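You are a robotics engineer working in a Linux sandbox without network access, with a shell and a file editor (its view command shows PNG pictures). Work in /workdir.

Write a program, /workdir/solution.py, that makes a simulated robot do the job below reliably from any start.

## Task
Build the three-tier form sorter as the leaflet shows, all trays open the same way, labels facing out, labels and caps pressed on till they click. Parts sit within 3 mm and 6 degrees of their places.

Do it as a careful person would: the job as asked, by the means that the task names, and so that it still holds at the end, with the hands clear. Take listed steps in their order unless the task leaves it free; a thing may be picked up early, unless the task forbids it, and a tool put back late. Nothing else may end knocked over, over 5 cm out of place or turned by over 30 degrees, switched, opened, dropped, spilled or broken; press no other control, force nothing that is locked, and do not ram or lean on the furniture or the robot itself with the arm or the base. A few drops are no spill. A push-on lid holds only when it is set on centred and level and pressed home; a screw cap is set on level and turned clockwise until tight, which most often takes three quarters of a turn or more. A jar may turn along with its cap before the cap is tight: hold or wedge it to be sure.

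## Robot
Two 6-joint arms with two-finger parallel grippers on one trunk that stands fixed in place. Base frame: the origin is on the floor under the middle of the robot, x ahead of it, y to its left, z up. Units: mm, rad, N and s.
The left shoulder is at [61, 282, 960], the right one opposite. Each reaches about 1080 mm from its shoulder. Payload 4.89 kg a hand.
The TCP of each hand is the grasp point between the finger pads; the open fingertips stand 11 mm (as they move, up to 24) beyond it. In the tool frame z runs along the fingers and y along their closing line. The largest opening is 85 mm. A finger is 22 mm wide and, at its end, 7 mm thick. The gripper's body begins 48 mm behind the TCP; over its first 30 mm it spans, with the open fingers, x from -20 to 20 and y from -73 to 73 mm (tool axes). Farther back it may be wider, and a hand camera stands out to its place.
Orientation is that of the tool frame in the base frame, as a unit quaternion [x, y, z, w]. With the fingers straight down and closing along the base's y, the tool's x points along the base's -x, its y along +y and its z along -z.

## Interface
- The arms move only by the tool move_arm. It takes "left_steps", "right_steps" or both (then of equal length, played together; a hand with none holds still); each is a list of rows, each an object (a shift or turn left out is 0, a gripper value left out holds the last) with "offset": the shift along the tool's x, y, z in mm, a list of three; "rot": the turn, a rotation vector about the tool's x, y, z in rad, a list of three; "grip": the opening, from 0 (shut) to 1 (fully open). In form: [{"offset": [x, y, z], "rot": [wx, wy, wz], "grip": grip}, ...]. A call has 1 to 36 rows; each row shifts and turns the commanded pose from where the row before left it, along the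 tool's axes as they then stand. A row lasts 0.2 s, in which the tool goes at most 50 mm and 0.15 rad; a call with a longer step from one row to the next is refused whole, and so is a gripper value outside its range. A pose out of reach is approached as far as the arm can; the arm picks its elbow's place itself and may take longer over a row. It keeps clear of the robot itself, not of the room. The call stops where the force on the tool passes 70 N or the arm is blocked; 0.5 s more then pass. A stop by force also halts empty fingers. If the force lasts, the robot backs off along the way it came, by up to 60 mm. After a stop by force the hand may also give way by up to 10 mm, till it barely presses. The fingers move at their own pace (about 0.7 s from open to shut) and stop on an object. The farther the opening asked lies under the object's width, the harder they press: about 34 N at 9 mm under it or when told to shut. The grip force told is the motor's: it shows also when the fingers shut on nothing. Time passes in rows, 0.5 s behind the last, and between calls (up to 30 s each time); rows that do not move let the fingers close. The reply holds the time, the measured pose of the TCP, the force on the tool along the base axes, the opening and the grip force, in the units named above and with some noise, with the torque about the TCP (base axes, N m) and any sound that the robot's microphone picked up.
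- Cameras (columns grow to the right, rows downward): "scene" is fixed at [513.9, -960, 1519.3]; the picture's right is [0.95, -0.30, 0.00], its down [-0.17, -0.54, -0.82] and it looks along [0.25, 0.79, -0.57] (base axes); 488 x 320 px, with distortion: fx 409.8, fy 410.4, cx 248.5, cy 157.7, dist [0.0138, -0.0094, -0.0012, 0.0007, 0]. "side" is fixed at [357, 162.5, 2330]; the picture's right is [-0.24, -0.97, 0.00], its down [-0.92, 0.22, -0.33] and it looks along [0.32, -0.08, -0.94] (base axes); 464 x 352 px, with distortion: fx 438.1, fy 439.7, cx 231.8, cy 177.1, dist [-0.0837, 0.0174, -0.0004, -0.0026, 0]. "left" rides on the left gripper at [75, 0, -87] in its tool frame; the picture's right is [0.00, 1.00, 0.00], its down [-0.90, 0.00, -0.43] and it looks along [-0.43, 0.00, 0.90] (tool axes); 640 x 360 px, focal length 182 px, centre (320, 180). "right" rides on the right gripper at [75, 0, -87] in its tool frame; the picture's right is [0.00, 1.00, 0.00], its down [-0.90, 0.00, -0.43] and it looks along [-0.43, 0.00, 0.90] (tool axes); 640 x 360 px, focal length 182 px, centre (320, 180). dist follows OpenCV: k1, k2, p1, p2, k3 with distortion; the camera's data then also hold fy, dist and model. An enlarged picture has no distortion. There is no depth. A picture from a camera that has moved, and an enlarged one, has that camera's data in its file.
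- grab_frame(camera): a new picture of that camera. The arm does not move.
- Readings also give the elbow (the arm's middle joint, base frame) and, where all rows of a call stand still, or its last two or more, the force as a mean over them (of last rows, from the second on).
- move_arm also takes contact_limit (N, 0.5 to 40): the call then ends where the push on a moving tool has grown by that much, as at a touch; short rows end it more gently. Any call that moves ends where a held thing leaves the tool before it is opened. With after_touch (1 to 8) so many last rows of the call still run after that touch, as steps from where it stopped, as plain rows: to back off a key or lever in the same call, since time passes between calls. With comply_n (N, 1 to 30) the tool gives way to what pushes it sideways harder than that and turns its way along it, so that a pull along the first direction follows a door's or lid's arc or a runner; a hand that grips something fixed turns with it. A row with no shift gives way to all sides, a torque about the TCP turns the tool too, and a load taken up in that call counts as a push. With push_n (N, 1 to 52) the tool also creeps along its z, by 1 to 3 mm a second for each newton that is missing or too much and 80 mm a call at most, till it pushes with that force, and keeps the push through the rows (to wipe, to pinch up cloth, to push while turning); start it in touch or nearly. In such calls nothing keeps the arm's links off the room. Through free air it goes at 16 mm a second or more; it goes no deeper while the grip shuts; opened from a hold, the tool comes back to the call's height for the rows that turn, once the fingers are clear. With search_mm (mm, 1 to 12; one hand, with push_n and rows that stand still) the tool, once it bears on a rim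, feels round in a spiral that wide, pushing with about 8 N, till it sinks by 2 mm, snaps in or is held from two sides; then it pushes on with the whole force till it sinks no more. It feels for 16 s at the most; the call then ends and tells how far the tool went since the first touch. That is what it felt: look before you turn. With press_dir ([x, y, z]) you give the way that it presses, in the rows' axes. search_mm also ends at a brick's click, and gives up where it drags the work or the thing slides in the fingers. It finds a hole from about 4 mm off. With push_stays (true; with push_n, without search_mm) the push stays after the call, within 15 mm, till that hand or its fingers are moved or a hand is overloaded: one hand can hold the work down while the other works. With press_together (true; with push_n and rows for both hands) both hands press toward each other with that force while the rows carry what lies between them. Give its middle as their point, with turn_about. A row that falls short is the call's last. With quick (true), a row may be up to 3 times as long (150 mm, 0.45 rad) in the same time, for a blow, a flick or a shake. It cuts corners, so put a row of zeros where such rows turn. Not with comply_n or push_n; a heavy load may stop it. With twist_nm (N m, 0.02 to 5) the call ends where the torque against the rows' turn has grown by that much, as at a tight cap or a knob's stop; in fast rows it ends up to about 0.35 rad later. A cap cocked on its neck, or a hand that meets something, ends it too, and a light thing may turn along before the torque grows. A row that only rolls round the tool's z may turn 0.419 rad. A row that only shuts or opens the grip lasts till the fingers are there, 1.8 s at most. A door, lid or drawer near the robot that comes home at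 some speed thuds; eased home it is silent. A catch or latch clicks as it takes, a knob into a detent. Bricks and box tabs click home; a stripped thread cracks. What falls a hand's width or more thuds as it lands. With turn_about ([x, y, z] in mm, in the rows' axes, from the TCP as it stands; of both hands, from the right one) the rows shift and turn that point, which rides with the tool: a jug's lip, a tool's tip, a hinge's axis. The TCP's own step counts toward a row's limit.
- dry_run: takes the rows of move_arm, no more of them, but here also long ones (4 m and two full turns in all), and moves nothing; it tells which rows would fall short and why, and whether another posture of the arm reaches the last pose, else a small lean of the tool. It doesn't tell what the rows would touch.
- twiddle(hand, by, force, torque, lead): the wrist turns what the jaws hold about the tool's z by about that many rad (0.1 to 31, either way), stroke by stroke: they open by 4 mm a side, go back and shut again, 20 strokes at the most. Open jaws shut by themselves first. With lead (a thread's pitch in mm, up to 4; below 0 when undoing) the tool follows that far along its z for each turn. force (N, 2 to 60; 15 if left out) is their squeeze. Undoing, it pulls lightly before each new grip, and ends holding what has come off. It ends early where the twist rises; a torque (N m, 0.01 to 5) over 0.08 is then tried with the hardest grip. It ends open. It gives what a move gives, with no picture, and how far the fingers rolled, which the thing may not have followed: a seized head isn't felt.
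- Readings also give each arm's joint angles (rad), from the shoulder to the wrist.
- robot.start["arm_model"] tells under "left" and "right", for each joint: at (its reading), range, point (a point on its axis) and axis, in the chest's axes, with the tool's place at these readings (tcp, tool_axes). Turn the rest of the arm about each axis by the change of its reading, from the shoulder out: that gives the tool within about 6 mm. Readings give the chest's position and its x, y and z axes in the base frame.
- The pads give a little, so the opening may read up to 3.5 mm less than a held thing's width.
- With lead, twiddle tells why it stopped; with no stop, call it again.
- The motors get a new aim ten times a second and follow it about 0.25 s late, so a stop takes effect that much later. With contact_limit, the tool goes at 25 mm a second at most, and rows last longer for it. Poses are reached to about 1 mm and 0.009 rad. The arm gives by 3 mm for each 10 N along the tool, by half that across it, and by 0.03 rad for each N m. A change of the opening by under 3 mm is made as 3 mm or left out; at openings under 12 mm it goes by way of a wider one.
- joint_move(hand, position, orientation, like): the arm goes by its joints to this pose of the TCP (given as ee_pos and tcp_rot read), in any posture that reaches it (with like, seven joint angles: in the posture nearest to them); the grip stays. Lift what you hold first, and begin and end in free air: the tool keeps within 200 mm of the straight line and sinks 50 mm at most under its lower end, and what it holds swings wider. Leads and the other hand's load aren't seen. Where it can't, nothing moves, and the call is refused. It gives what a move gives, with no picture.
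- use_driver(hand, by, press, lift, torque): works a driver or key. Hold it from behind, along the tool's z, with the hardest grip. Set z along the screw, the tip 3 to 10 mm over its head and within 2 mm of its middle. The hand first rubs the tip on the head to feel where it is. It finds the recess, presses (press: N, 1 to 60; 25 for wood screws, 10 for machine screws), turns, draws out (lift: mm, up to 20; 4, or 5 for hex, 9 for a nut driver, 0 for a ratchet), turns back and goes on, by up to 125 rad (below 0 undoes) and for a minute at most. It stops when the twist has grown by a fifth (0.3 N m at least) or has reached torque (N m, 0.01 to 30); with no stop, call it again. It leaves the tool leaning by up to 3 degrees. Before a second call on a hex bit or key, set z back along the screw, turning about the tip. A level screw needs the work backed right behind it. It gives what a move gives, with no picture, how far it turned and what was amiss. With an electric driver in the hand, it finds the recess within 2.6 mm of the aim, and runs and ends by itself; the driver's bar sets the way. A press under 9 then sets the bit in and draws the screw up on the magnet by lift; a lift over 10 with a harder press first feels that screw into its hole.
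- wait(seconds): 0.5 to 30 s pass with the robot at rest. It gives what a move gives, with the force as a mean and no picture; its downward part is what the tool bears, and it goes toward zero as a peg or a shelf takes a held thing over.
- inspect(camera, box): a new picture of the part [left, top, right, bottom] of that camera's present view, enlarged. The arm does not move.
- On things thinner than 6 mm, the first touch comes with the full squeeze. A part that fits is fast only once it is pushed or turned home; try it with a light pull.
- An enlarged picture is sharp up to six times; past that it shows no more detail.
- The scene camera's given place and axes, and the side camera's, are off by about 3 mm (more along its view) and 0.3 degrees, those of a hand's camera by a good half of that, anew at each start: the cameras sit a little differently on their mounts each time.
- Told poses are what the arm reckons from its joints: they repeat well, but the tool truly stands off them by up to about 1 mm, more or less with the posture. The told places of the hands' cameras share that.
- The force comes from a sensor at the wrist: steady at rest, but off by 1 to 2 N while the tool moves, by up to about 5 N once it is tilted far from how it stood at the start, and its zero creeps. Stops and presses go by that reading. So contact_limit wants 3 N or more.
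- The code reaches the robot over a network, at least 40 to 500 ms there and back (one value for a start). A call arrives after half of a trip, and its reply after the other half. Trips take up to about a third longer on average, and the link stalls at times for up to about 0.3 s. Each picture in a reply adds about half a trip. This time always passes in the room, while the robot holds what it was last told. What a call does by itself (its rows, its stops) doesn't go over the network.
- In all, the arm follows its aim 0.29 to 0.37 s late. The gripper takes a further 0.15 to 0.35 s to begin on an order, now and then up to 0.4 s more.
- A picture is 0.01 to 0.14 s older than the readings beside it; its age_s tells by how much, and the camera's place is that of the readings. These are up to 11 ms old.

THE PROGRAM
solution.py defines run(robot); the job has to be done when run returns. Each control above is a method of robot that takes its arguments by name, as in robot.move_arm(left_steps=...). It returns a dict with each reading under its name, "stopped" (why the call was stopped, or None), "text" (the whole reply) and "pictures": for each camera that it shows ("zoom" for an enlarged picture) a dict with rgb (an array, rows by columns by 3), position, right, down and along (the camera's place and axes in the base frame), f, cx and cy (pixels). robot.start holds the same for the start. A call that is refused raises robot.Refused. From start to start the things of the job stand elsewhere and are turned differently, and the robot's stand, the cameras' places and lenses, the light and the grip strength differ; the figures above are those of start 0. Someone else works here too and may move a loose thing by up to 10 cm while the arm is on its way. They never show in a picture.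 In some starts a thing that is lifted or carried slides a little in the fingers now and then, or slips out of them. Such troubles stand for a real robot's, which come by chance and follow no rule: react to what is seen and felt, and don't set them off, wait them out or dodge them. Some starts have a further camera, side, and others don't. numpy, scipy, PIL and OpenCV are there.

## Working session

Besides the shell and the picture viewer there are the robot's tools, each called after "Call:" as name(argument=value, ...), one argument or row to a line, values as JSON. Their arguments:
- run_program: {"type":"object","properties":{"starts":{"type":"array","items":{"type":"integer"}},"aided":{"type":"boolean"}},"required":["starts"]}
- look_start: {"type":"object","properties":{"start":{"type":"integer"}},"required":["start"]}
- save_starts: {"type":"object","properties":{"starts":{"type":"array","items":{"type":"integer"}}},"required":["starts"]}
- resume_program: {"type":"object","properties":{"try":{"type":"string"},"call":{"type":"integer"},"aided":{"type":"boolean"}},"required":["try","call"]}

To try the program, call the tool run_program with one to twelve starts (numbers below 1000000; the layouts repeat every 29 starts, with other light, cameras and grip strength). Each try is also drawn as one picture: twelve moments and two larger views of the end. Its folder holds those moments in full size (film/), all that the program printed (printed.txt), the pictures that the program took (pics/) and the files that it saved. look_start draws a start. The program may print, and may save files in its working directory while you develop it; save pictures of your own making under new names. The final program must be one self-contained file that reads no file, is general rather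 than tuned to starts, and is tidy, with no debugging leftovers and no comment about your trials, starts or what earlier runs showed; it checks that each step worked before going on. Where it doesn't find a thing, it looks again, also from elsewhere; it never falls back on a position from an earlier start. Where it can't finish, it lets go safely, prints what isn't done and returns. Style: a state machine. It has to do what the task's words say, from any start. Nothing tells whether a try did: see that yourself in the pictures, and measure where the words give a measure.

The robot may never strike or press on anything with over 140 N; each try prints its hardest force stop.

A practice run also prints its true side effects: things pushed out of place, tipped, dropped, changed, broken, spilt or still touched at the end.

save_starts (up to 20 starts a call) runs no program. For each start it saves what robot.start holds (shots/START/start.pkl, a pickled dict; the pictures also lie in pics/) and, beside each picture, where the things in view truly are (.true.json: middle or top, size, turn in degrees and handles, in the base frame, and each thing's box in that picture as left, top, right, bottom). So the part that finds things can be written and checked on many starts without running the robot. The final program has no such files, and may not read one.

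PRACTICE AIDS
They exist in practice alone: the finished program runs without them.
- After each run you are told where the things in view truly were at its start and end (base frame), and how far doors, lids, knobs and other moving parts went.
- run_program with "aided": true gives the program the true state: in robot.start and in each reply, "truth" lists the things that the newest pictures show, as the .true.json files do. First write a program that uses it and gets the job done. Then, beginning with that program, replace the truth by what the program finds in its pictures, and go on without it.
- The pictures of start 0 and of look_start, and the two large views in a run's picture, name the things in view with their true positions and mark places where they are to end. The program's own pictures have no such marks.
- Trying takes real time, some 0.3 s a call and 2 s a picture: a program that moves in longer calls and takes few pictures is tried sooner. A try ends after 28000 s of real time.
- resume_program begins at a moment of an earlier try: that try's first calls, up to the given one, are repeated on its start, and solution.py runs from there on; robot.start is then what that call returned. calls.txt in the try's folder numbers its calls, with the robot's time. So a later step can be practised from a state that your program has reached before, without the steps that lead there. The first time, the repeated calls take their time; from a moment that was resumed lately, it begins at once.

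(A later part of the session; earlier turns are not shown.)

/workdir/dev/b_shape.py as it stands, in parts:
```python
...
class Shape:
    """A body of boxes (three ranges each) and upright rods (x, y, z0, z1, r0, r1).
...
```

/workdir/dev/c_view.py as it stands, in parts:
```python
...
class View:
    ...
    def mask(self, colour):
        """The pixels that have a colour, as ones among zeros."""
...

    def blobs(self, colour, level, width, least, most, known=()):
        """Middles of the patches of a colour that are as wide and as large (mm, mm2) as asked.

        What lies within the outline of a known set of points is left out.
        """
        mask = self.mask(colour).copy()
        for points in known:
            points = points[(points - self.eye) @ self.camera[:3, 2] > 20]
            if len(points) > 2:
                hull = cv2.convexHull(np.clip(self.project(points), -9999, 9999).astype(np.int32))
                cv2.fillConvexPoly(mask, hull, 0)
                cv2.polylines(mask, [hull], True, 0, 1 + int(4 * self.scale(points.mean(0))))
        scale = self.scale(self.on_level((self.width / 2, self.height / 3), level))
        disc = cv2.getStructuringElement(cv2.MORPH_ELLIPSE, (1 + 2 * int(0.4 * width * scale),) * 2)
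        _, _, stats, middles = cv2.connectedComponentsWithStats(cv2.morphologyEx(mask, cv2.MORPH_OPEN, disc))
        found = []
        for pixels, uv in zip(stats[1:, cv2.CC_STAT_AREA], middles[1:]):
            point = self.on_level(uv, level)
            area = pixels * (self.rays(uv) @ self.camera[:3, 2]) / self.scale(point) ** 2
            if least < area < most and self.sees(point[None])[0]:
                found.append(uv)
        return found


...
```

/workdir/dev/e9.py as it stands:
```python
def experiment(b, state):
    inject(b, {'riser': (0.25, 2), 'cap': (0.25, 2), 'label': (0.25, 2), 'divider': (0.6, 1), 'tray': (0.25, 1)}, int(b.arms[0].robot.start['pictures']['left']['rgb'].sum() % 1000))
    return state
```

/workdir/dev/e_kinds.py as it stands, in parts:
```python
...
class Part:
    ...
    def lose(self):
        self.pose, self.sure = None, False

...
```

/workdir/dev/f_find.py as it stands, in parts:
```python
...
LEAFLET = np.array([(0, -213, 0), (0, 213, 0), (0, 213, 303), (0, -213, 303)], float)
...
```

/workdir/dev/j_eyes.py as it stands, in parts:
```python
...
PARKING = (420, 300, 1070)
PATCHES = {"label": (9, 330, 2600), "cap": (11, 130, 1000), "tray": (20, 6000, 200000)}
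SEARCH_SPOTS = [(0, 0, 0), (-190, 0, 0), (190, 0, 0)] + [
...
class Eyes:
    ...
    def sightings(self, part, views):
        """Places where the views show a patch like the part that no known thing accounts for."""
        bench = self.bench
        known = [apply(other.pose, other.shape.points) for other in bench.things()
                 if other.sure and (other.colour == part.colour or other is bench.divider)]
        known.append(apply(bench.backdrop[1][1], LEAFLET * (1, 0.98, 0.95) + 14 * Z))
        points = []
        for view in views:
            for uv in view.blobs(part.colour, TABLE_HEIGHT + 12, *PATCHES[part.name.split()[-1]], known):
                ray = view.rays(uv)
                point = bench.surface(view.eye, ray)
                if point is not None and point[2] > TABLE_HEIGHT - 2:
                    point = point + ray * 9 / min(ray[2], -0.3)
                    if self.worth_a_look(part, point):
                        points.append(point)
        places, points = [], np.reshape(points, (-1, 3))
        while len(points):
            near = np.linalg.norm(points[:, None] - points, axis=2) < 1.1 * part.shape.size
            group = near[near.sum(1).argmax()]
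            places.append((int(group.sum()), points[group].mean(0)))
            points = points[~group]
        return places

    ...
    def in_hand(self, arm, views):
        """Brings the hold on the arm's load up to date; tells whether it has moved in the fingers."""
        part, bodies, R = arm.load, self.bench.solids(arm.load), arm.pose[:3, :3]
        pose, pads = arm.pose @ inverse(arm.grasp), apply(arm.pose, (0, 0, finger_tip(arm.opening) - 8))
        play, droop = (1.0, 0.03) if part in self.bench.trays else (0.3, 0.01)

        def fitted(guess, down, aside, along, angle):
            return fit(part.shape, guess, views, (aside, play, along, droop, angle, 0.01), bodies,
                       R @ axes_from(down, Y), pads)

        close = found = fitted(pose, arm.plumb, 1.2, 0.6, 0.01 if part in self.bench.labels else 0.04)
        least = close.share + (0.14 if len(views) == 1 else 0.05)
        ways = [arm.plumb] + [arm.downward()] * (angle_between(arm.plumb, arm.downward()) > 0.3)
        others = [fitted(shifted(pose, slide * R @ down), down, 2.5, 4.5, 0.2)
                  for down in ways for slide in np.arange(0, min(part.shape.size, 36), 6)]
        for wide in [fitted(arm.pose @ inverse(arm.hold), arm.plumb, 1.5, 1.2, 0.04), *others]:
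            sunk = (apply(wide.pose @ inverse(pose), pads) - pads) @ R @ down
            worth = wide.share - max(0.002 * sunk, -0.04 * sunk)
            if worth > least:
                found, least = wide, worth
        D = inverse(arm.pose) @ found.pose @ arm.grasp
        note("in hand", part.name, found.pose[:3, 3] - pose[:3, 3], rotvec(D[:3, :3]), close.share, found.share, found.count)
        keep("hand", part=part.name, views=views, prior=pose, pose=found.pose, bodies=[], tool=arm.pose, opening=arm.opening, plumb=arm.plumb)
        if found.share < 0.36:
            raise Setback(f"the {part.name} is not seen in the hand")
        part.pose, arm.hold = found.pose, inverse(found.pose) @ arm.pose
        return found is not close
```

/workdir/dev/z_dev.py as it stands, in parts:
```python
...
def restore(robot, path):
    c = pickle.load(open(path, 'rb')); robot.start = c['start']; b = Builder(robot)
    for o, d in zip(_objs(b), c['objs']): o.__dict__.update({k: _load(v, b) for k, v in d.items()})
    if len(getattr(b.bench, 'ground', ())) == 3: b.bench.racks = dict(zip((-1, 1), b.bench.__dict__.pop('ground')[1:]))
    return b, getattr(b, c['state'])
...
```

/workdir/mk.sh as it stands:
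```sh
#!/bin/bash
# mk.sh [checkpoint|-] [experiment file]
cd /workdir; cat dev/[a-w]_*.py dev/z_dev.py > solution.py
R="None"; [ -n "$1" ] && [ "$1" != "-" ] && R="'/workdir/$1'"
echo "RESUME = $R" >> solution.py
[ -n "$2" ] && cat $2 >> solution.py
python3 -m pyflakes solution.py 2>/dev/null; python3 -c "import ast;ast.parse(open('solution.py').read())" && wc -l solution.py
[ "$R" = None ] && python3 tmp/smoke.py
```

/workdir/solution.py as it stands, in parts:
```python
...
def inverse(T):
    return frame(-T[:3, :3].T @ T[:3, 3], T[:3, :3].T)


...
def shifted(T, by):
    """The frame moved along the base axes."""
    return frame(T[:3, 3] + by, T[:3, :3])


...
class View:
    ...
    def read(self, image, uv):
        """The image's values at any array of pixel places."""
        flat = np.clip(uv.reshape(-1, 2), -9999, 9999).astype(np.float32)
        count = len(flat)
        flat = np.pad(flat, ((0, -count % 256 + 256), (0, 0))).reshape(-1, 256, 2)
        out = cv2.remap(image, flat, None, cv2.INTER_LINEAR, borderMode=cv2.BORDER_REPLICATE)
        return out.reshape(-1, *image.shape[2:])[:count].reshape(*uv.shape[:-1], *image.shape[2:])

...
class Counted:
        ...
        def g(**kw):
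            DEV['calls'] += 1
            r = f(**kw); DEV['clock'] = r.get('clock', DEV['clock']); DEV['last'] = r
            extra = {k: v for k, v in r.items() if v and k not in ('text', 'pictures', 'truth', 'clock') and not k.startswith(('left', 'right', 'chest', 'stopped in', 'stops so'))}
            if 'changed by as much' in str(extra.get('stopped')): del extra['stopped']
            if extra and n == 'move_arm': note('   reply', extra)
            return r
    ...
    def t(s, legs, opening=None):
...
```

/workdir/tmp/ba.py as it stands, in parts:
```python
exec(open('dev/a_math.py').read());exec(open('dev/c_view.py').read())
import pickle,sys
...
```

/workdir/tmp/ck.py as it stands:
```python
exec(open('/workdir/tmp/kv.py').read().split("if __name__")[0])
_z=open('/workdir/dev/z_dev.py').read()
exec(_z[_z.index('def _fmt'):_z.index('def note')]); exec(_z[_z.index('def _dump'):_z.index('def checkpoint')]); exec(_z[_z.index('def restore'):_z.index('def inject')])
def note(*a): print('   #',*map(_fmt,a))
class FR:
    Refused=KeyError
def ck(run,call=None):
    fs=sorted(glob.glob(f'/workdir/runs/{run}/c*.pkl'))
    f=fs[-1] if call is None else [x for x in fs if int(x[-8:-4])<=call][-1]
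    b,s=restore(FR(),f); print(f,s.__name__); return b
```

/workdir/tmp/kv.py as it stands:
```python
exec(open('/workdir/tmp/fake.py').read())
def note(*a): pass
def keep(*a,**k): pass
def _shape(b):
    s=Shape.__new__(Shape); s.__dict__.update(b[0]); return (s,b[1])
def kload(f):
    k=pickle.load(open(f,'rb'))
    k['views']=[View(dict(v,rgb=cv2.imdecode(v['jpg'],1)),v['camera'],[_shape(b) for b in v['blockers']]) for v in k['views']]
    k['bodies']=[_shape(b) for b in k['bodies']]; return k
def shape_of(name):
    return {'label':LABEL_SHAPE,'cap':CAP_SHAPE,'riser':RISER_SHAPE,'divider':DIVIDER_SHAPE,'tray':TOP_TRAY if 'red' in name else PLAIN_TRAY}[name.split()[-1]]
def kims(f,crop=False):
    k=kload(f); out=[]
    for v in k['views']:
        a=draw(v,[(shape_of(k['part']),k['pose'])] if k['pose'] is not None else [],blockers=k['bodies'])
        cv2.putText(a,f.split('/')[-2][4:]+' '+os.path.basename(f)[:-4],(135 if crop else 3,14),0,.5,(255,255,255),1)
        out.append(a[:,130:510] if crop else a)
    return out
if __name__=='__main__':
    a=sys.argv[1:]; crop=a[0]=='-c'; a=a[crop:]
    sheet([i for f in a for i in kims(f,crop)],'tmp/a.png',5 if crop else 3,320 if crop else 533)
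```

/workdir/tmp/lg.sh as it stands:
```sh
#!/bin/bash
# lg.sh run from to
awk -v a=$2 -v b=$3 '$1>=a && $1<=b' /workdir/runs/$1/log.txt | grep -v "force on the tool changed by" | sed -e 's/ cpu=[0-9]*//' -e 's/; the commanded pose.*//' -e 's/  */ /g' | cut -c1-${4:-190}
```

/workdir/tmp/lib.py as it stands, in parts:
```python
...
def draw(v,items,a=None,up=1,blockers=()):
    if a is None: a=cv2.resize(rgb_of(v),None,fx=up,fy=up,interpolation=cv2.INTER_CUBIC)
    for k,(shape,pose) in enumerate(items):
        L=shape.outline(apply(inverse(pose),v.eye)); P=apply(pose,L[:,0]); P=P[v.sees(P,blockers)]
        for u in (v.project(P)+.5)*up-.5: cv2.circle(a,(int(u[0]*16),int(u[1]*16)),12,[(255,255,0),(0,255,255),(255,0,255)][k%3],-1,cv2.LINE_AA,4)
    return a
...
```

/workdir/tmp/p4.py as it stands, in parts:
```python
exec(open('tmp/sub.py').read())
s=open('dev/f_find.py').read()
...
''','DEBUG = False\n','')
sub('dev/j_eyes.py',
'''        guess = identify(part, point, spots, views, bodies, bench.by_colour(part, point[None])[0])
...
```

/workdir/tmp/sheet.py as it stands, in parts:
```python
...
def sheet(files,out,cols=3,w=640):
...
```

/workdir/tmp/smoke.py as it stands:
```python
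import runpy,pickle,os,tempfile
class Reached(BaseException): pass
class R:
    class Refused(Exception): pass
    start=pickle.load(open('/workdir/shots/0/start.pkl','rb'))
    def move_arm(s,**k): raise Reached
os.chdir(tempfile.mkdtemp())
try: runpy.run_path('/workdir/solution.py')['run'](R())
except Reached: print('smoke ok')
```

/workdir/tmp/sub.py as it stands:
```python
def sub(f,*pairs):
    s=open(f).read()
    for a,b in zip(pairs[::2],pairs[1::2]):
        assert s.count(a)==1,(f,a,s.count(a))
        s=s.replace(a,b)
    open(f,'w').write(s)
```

```bash
cd /workdir && cat > tmp/names.py <<'E'
import symtable,builtins,sys,ast,re
src=open(sys.argv[1]).read(); top=symtable.symtable(src,'s','exec')
G={s.get_name() for s in top.get_symbols() if s.is_assigned() or s.is_imported() or s.is_namespace()}|set(dir(builtins))
def walk(t):
    for s in t.get_symbols():
        if s.is_global() and s.is_referenced() and s.get_name() not in G: print('UNDEFINED',t.get_name(),s.get_name())
    for c in t.get_children(): walk(c)
walk(top)
tree=ast.parse(src)
for f in ast.walk(tree):
    if isinstance(f,ast.FunctionDef):
        comp=set(); 
        def visit(n,bound):
            if isinstance(n,(ast.ListComp,ast.SetComp,ast.DictComp,ast.GeneratorExp)):
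                bound=bound|{x.id for g in n.generators for x in ast.walk(g.target) if isinstance(x,ast.Name)}
            if isinstance(n,ast.Name) and n.id not in bound: (loads if isinstance(n.ctx,ast.Load) else stores).add(n.id)
            if isinstance(n,ast.arg): args.add(n.arg)
            if isinstance(n,(ast.FunctionDef,ast.ExceptHandler)): args.add(n.name)
            comp.update(bound)
            for c in ast.iter_child_nodes(n): visit(c,bound)
        loads,stores,args=set(),set(),set(); visit(f,set())
        for n in (loads&comp)-stores-args-G: print('UNDEFINED',f.name,n)
        if len(sys.argv)>2:
            for n in (stores|args)-loads-{'_','self',f.name,None}: print('unused local',f.name,n)
attrs={n.attr for n in ast.walk(tree) if isinstance(n,ast.Attribute) and isinstance(n.ctx,ast.Store)}|{n.name for n in ast.walk(tree) if isinstance(n,ast.FunctionDef)}|{'effort','__dict__'}
for n in ast.walk(tree):
    if isinstance(n,ast.Attribute) and re.fullmatch(r'(self|arm|part|bench|planner|view|self\.(bench|planner|eyes))',ast.unparse(n.value)) and n.attr not in attrs: print('UNKNOWN ATTR',ast.unparse(n),n.lineno)
if len(sys.argv)>2:
    for n in sorted((G-set(dir(builtins)))|attrs):
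        if len(re.findall(r'\b'+n+r'\b',src))==1: print('unused',n)
E
python3 tmp/names.py solution.py; sed -i 's/python3 -m pyflakes solution.py 2>\/dev\/null;/python3 tmp\/names.py solution.py;/' mk.sh
python3 - <<'E'
exec(open('tmp/sub.py').read())
sub('dev/j_eyes.py','''        others = [fitted(shifted(pose, slide * R @ down), down, 2.5, 4.5, 0.2)
                  for down in ways for slide in np.arange(0, min(part.shape.size, 36), 6)]
        for wide in [fitted(arm.pose @ inverse(arm.hold), arm.plumb, 1.5, 1.2, 0.04), *others]:
''','''        others = [(arm.plumb, fitted(arm.pose @ inverse(arm.hold), arm.plumb, 1.5, 1.2, 0.04))]
        others += [(down, fitted(shifted(pose, slide * R @ down), down, 2.5, 4.5, 0.2))
                   for down in ways for slide in np.arange(0, min(part.shape.size, 36), 6)]
        for down, wide in others:
''')
E
./mk.sh - dev/e9.py; tmp/lg.sh 030_start66 30 130 150 | grep -v "at home\|shoved\|== choose" | head -50; tmp/lg.sh 030_start71 0 20 150
```

```text
UNDEFINED in_hand down
2683 solution.py
smoke ok
 31 stock riser <670.5 361.2 784.0 x[ 1. -0.05 -0. ] z[0. 0. 1.]> 0.76 284 1.00
 31 stock riser <716.5 358.8 784.0 x[ 1. -0.05 -0. ] z[0. 0. 1.]> 0.68 321 1.00
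 31 stock riser <762.4 356.2 784.0 x[ 1. -0.05 -0. ] z[0. 0. 1.]> 0.70 407 1.00
 31 stock riser <900.0 348.7 783.8 x[ 1. -0.05 -0. ] z[0. 0. 1.]> 0.79 287 1.00
 31 stock cap <804.4 357.2 770.7 x[ 1. -0.05 -0. ] z[0. 0. 1.]> 0.24 337 0.04
 31 stock cap <850.2 354.4 770.8 x[ 1. -0.05 -0. ] z[0. 0. 1.]> 0.23 393 0.08
 31 sighting blue label 3 [1032.4 259.6 748.9]
 31 sighting green label 4 [672.7 429.5 756.3]
 31 sighting red label 6 [788.1 408.1 756.1]
 31 sighting cap 2 [977.7 366.9 748.5]
 31 sighting cap 1 [706.3 63.7 760.4]
 31 sighting cap 1 [747.1 -114.4 762.9]
 31 sighting cap 1 [957.1 231.1 748.5]
 31 == examine t=32
 37 recognised blue label <1037.7 261.1 745.8 x[-0. 0. 1.] z[0.99 0.12 0. ]> 2.79 0.79 False False
 37 sighting cap 1 [956.8 231.9 747.7]
 37 plan blue label 3.01 10.04 inf 2.19
 37 move blue label left 3.01 57.60 False <1032.2 260.5 767.0 x[-0.92 -0.11 -0.38] z[ 0.38 0.05 -0.92]> <620.6 61.7 745.8 x[0. 0. 1.] z[-0.03 -1. 0. ]
 37 == fetch t=42
 39 refit blue label [0.4 -0.0 -0.5] [-0.0 0.001 -0.002] 0.98 74 1.00
 42 gripped False [0.0 0.2 0.2] [-0.002 0.004 0.0] 58.00 [0.2 -0.4 -0.9]
 43 == carry t=66
 44 reply {'heard': 'thud'}
 45 INJECTED blue label [929.7 206.6 856.1]
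 45 SETBACK injected drop 
 45 == recover t=72
 51 refit blue tray [-1.1 0.1 -0.2] [0.0 0.0 -0.001] 0.76 1012 1.00
 51 refit green tray [-0.7 -0.2 -0.2] [0.0 0.0 -0.002] 0.78 1062 1.00
 51 refit red tray [-1.1 0.6 -0.1] [-0.0 0.0 -0.006] 0.78 1131 1.00
 51 == search t=82
 60 by edges 0.65 [850.1 56.6 758.6] 0.63 [834.4 58.6 756.0] 0.51 [936.2 49.9 752.7]
 68 by edges 0.86 [849.2 52.5 749.9] 0.82 [694.3 25.5 759.8] 0.68 [766.3 61.5 750.2]
 78 by edges 0.66 [933.9 -3.2 754.7] 0.62 [872.2 -125.3 748.4] 0.50 [864.7 -106.0 749.6]
 90 by edges 0.89 [694.4 -33.1 762.9] 0.83 [899.0 -90.0 759.2] 0.78 [908.3 -9.1 757.5]
 100 by edges 0.97 [689.2 23.3 752.1] 0.89 [686.2 9.8 751.4] 0.87 [681.3 -3.6 758.2]
 105 by edges 0.81 [919.3 -86.7 745.9] 0.71 [913.5 -147.1 751.6] 0.66 [839.0 -127.7 752.8]
 110 by edges 1.41 [688.0 -63.2 747.3] 1.34 [686.5 -65.7 751.7] 0.71 [686.2 -88.6 749.0]
 126 == search t=229
 0 == survey t=0
 4 gains left [106.0 101.0 94.0] 0.97
 6 gains right [111.0 101.0 91.0] 0.97
 10 facing -0.39
 10 SETBACK the blue tray is not seen 
 10 == recover t=5
 10 == survey t=5
 14 gains left [108.0 100.0 93.0] 0.95
 16 gains right [113.0 100.0 90.0] 0.99
 20 facing -2.08
```

```bash
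cd /workdir && cat > tmp/t38.py <<'E'
exec(open('/workdir/tmp/ck.py').read())
b=ck('030_start66',51); ims=[]
for c in (56,60):
    k=kload(f'runs/030_start66/k{c:04d}_search.pkl'); print(k['spot'])
    for v in k['views']:
        a=draw(v,[(Shape(paths=[LEAFLET],pitch=8),b.bench.backdrop[1][1])]); ims.append(a); print(v.blobs('blue',752,*PATCHES['label']),b.eyes.sightings(b.part,[v]))
        ims.append(np.dstack([v.mask('blue')*255]*3))
k=kload('runs/030_start71/k0010_tray.pkl')
ims+=[draw(v,[]) for v in k['views']]
sheet(ims,'tmp/a.png',4,400)
E
ls runs/030_start66/k00[56]*search*; python3 tmp/t38.py
```

```text
runs/030_start66/k0056_search.pkl
runs/030_start66/k0060_search.pkl
runs/030_start66/k0064_search.pkl
runs/030_start66/k0068_search.pkl
/workdir/runs/030_start66/c0051.pkl search
[929.42 206.59 748.  ]
[] []
[] []
[928.14 125.24 748.  ]
[] []
[] []
```

View /workdir/tmp/a.png

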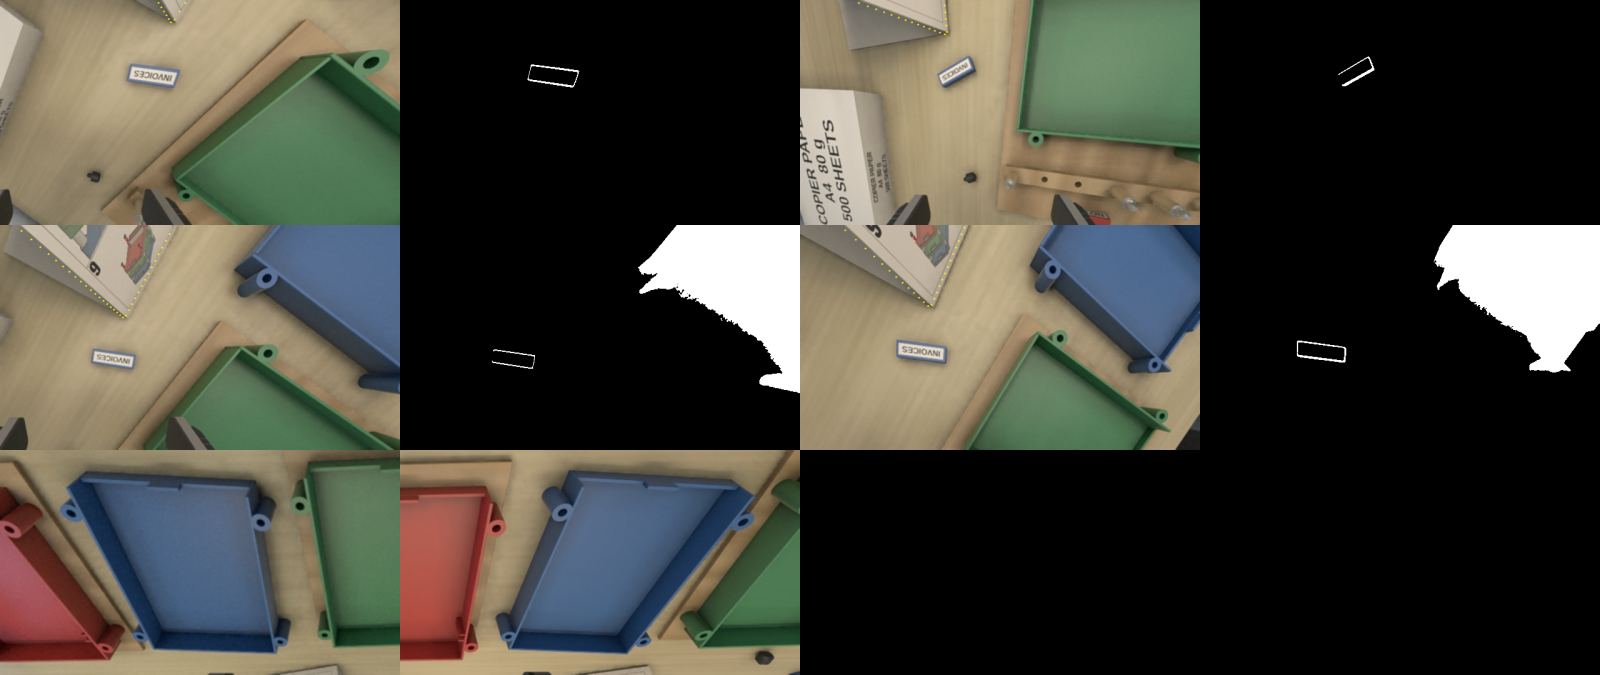

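```bash
cd /workdir && python3 - <<'E'
exec(open('tmp/sub.py').read())
sub('dev/c_view.py','''        disc = cv2.getStructuringElement(cv2.MORPH_ELLIPSE, (1 + 2 * int(0.4 * width * scale),) * 2)
        _, _, stats, middles = cv2.connectedComponentsWithStats(cv2.morphologyEx(mask, cv2.MORPH_OPEN, disc))
''','''        for operation, across in ((cv2.MORPH_CLOSE, window), (cv2.MORPH_OPEN, width)):
            disc = cv2.getStructuringElement(cv2.MORPH_ELLIPSE, (1 + 2 * int(0.4 * across * scale),) * 2)
            mask = cv2.morphologyEx(mask, operation, disc)
        _, _, stats, middles = cv2.connectedComponentsWithStats(mask)
''','''width, least, most, known=()):''','''width, least, most, window=0, known=()):''',
'''        What lies within the outline of a known set of points is left out.
''','''        A window of the given width is taken as part of a patch. What lies within the outline of a
        known set of points is left out.
''')
sub('dev/j_eyes.py','''{"label": (9, 330, 2600), "cap": (11, 130, 1000), "tray": (20, 6000, 200000)}''','''{"label": (9, 330, 2600, 20), "cap": (11, 130, 1000), "tray": (20, 6000, 200000)}''',
'''*PATCHES[part.name.split()[-1]], known):''','''*PATCHES[part.name.split()[-1]], known=known):''')
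E
python3 tmp/t38.py; grep -h "recognised .* label.* x\[ *-\?0\.0*[0-9]\? \+-\?0\.0*[0-9]\? \+-1\." runs/0[23]*/log.txt -H | cut -c1-150; cat > tmp/t42.py <<'E'
# survey sightings regression
exec(open('/workdir/tmp/ck.py').read())
def note(*a): pass
import re
for d in sorted(glob.glob('runs/02[79]_start*')+glob.glob('runs/030_start*')):
    f=sorted(glob.glob(d+'/k*_survey.pkl'))[-1]; c=int(f[-15:-11]); b,s=restore(FR(),f'{d}/c{c:04d}.pkl'); k=kload(f); o=[]
    old=[p.pose for p in b.bench.labels]
    for p in b.bench.labels: p.lose()
    for p,P in zip(b.bench.labels,old):
        S=b.eyes.sightings(p,k['views']); o.append(' '.join(f"{n}:{'?' if P is None else round(np.linalg.norm(x-P[:3,3]))}" for n,x in S))
    print(d[5:],' | '.join(o))
E
python3 tmp/t42.py
```

```text
/workdir/runs/030_start66/c0051.pkl search
[929.42 206.59 748.  ]
[] []
[array([251.67, 113.39])] [(1, array([994.4 , 198.74, 748.95]))]
[928.14 125.24 748.  ]
[array([182.4 , 214.19])] [(1, array([996.23, 199.77, 748.06]))]
[] []
runs/020_start11/log.txt:  31 recognised blue label <868.4 569.5 753.8 x[ 0.  0. -1.] z[ 0.46 -0.89 -0.  ]> 2.66 2.66 True True
runs/020_start11/log.txt:  33 recognised blue label <868.4 569.4 753.8 x[-0.  0. -1.] z[ 0.46 -0.89 -0.  ]> 2.69 0.61 True True
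runs/021_start11/log.txt: 109 recognised blue label <868.3 569.2 753.8 x[ 0.  0. -1.] z[ 0.46 -0.89 -0.  ]> 2.73 0.64 True True
runs/022_start13/log.txt: 166 recognised green label <855.4 486.7 753.8 x[ 0.  0. -1.] z[0.85 0.52 0.  ]> 2.82 0.71 True True
runs/022_start13/log.txt: 168 recognised green label <855.5 486.6 753.8 x[ 0. -0. -1.] z[0.85 0.52 0.  ]> 2.83 0.71 True True
runs/022_start20/log.txt: 277 recognised green label <700.4 476.0 753.8 x[-0. -0. -1.] z[ 0.87  0.5  -0.  ]> 2.88 0.86 True True
runs/022_start24/log.txt:  31 recognised blue label <1104.9 426.9 745.8 x[-0.  0. -1.] z[ 1.    0.02 -0.  ]> 2.80 0.63 True True
runs/022_start24/log.txt: 167 recognised green label <828.8 503.4 753.8 x[ 0.  0. -1.] z[0.99 0.15 0.  ]> 2.72 0.75 True True
runs/022_start24/log.txt: 169 recognised green label <828.8 503.6 753.8 x[ 0.  0. -1.] z[0.99 0.15 0.  ]> 2.78 0.71 True True
runs/022_start27/log.txt: 320 recognised red label <819.6 526.7 745.8 x[-0. -0. -1.] z[-1.   0.1 -0. ]> 2.20 0.12 True True
runs/025_start28/log.txt: 178 recognised green label <676.2 154.8 745.8 x[-0. -0. -1.] z[ 0.84  0.55 -0.  ]> 2.55 0.46 True False
runs/025_start49/log.txt: 166 recognised green label <700.2 476.1 753.8 x[ 0.  0. -1.] z[0.87 0.5  0.  ]> 2.87 0.86 True True
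runs/025_start60/log.txt:  56 recognised blue label <731.0 247.0 757.8 x[ 0.01  0.   -1.  ] z[0.71 0.7  0.  ]> 2.82 2.82 True True
runs/025_start60/log.txt:  76 recognised blue label <731.0 244.8 757.8 x[ 0.01 -0.01 -1.  ] z[ 0.73  0.68 -0.  ]> 2.84 2.84 True True
runs/027_start33/log.txt:  37 recognised blue label <1072.7 450.9 745.8 x[ 0. -0. -1.] z[ 0.27  0.96 -0.  ]> 2.69 2.69 True True
runs/029_start53/log.txt: 173 recognised green label <828.3 504.2 753.8 x[ 0.  0. -1.] z[-0.99 -0.16 -0.  ]> 2.86 0.81 True True
runs/030_start61/log.txt: 151 recognised blue label <660.3 104.9 745.8 x[ 0. -0. -1.] z[ 0.55 -0.83  0.  ]> 2.38 0.70 True False
runs/030_start69/log.txt:  38 recognised blue label <868.7 569.8 753.8 x[ 0.  0. -1.] z[-0.46  0.89  0.  ]> 2.79 0.83 True True
027_start33 4:0 | 7:0 | 4:0
027_start36 3:0 | 7:2 | 5:0
027_start37 3:0 | 4:0 | 6:0
027_start39 1:? | 7:0 | 7:0
027_start41 5:0 | 5:0 | 6:0
027_start42 4:0 | 7:0 | 5:0
027_start43 3:0 | 4:0 | 6:0
027_start45 5:0 | 5:0 | 7:0
027_start46 5:0 | 4:0 | 5:0
027_start47 3:0 | 4:0 | 4:0
027_start52 6:0 | 5:0 | 6:0
027_start67 4:0 | 5:0 | 5:0
029_start36 3:0 | 6:0 | 5:0
029_start43 3:0 | 4:0 | 5:0
029_start47 3:0 | 4:0 | 4:0
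029_start48 4:0 | 5:0 | 7:0
029_start50 5:0 | 5:0 | 6:0
029_start51 4:0 | 7:0 | 6:0
029_start53 3:0 | 7:0 | 6:0
029_start54 3:1 | 4:0 | 6:0
029_start55 4:0 | 5:0 | 6:0
029_start56 3:1 | 6:2 | 7:0
029_start57 5:0 | 6:0 | 5:0
029_start59 5:0 | 5:0 | 6:0
030_start61 4:0 | 5:0 | 6:0
030_start62 4:0 | 7:0 | 4:0
030_start63 5:0 | 4:0 | 4:0
030_start64 2:1 | 6:0 | 6:0
030_start65 2:0 | 6:0 | 5:0
030_start66 3:0 | 4:0 | 6:0
030_start68 3:0 | 6:3 | 7:0
030_start69 6:0 | 6:0 | 6:1
030_start70 5:0 | 5:0 | 6:0
030_start71 7:0 | 7:0 | 5:0
030_start72 3:1 1:846 | 4:0 | 6:0
030_start74 5:0 | 5:0 | 7:0
```

```bash
cd /workdir && ls && wc -l dev/*.py && cat mk.sh && cat dev/z_dev.py && cat dev/e9.py
```

```text
dev
mk.sh
old
pics
runs
shots
solution.py
start0
tmp
   172 dev/a_math.py
   115 dev/b_shape.py
    41 dev/base0.py
   242 dev/c_view.py
   102 dev/d_parts.py
    28 dev/e1.py
    25 dev/e2.py
     6 dev/e3.py
    28 dev/e4.py
    36 dev/e5.py
    29 dev/e6.py
    34 dev/e7.py
    21 dev/e8.py
     3 dev/e9.py
   101 dev/e_kinds.py
   440 dev/f_find.py
   178 dev/g_arm.py
   140 dev/h_bench.py
   341 dev/i_plan.py
   381 dev/j_eyes.py
   381 dev/k_work.py
    71 dev/x_rig.py
    89 dev/z_dev.py
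  3004 total
#!/bin/bash
# mk.sh [checkpoint|-] [experiment file]
cd /workdir; cat dev/[a-w]_*.py dev/z_dev.py > solution.py
R="None"; [ -n "$1" ] && [ "$1" != "-" ] && R="'/workdir/$1'"
echo "RESUME = $R" >> solution.py
[ -n "$2" ] && cat $2 >> solution.py
python3 tmp/names.py solution.py; python3 -c "import ast;ast.parse(open('solution.py').read())" && wc -l solution.py
[ "$R" = None ] && python3 tmp/smoke.py


# ---- development only
import pickle, os, json, time
np.set_printoptions(precision=2, suppress=True, linewidth=200)
DEV = dict(calls=0, kept=0, clock=0.0)
def _fmt(x):
    if isinstance(x, np.ndarray):
        if x.shape == (4, 4): return f"<{x[0,3]:.1f} {x[1,3]:.1f} {x[2,3]:.1f} x{x[:3,0].round(2)} z{x[:3,2].round(2)}>"
        return str(x.round(3 if np.abs(x).max() < .2 else 1).tolist()).replace(',', '')
    if isinstance(x, (float, np.floating)): return f"{x:.2f}"
    return str(x)
def note(*a):
    open('log.txt', 'a').write(f"{DEV['calls']:4d} " + ' '.join(map(_fmt, a)) + '\n')
def _slim(v):
    return dict(jpg=cv2.imencode('.png', np.clip(np.exp(v.tone) - 14, 0, 255).round().astype(np.uint8))[1] if not hasattr(v, 'raw') else cv2.imencode('.png', v.raw)[1], f=v.f, cx=v.cx + .5, cy=v.cy + .5, camera=v.camera, blockers=[_body(b) for b in v.blockers])
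def _body(b): return (dict(b[0].__dict__), b[1])
def keep(tag, **kw):
    kw['views'] = [_slim(v) for v in kw['views']]; kw['bodies'] = [_body(b) for b in kw['bodies']]
    pickle.dump(kw, open(f"k{DEV['calls']:04d}_{tag}.pkl", 'wb'))
_vi = View.__init__
def _vinit(s, picture, *a):
    s.raw = np.ascontiguousarray(np.asarray(picture['rgb'])[..., :3]).round().clip(0, 255).astype(np.uint8); _vi(s, picture, *a)
View.__init__ = _vinit
class Counted:
    def __init__(s, r): s._r = r; s.start = r.start; s.Refused = r.Refused
    def __getattr__(s, n):
        f = getattr(s._r, n)
        def g(**kw):
            DEV['calls'] += 1
            r = f(**kw); DEV['clock'] = r.get('clock', DEV['clock']); DEV['last'] = r
            extra = {k: v for k, v in r.items() if v and k not in ('text', 'pictures', 'truth', 'clock') and not k.startswith(('left', 'right', 'chest', 'stopped in', 'stops so'))}
            if 'changed by as much' in str(extra.get('stopped')): del extra['stopped']
            if extra and n == 'move_arm': note('   reply', extra)
            return r
        return g
def _dump(o, b):
    if isinstance(o, Part): return ('P', b.bench.parts.index(o))
    if isinstance(o, Arm): return ('A', b.arms.index(o))
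    if isinstance(o, Step): return ('S', o.name)
    if isinstance(o, Shape): return ('H', dict(o.__dict__))
    if isinstance(o, Move): return ('M', [_dump(x, b) for x in o])
    if type(o) is dict and o and type(next(iter(o.values()))) is tuple: return ('D', {k: _dump(v, b) for k, v in o.items()})
    if type(o) is list: return ('L', [_dump(x, b) for x in o])
    if type(o) is tuple: return ('T', [_dump(x, b) for x in o])
    return ('V', o)
def _load(t, b):
    k, o = t
    if k == 'H': s = Shape.__new__(Shape); s.__dict__.update(o); return s
    if k == 'D': return {a: _load(v, b) for a, v in o.items()}
    if k in 'LTM': o = [_load(x, b) for x in o]
    return dict(P=lambda: b.bench.parts[o], A=lambda: b.arms[o], S=lambda: next(s for s in b.bench.steps if s.name == o), M=lambda: Move(*o), T=lambda: tuple(o)).get(k, lambda: o)()
SKIP = ('setbacks', 'bench', 'arms', 'planner', 'eyes', 'robot', 'kinematics', 'kind', 'shape', 'steps', 'parts')
def _objs(b): return [b, b.bench, b.eyes, *b.arms, *b.bench.parts]
def checkpoint(b, state):
    note('==', state.__name__, f"t={DEV['clock']:.0f} cpu={time.process_time():.0f}")
    start = dict(b.arms[0].robot.start)
    start['pictures'] = {k: dict(p, rgb=np.zeros(p['rgb'].shape[:2] + (0,))) for k, p in start['pictures'].items()}
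    objs = [{k: _dump(v, b) for k, v in o.__dict__.items() if k not in SKIP} for o in _objs(b)]
    pickle.dump(dict(state=state.__name__, start=start, objs=objs), open(f"c{DEV['calls']:04d}.pkl", 'wb'))
    if DEV.get('until') and DEV['until'](b, state): raise SystemExit
def restore(robot, path):
    c = pickle.load(open(path, 'rb')); robot.start = c['start']; b = Builder(robot)
    for o, d in zip(_objs(b), c['objs']): o.__dict__.update({k: _load(v, b) for k, v in d.items()})
    if len(getattr(b.bench, 'ground', ())) == 3: b.bench.racks = dict(zip((-1, 1), b.bench.__dict__.pop('ground')[1:]))
    return b, getattr(b, c['state'])
def inject(b, chances, seed=0):
    """Test hook: the program's own hand lets go in mid-carry."""
    rng = np.random.default_rng(seed + int(abs(b.arms[0].pose[0, 3]) * 10)); travel = Arm.travel; left = dict(chances)
    def t(s, legs, opening=None):
        k = s.load.name.split()[-1] if s.load is not None else None
        rows = s._rows(legs, True)
        if k in left and len(rows) > 7 and left[k][1] > 0 and rng.random() < left[k][0]:
            left[k] = (left[k][0], left[k][1] - 1); n = rng.integers(0, len(rows)); rows[n]['grip'] = min((s.opening + (30 if k == 'tray' else 14)) / 85, 1)
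            s._run(rows[:n + 3]); s.robot.wait(seconds=1); note('INJECTED', s.load.name, s.load.pose[:3, 3])
            if k == 'tray': part, s.load = s.load, None; s.rise(50); s.load, s.hold = part, inverse(part.pose) @ s.pose
            raise Setback('injected drop')
        return travel(s, legs, opening)
    Arm.travel = t
def run(robot):
    robot = Counted(robot)
    if RESUME:
        DEV['calls'] = int(RESUME[-8:-4]); b, state = restore(robot, RESUME)
    else:
        b = Builder(robot); state = b.survey
    try:
        if 'experiment' in globals(): state = experiment(b, state)
        b.run(state)
    except SystemExit: pass
def experiment(b, state):
    inject(b, {'riser': (0.25, 2), 'cap': (0.25, 2), 'label': (0.25, 2), 'divider': (0.6, 1), 'tray': (0.25, 1)}, int(b.arms[0].robot.start['pictures']['left']['rgb'].sum() % 1000))
    return state
```

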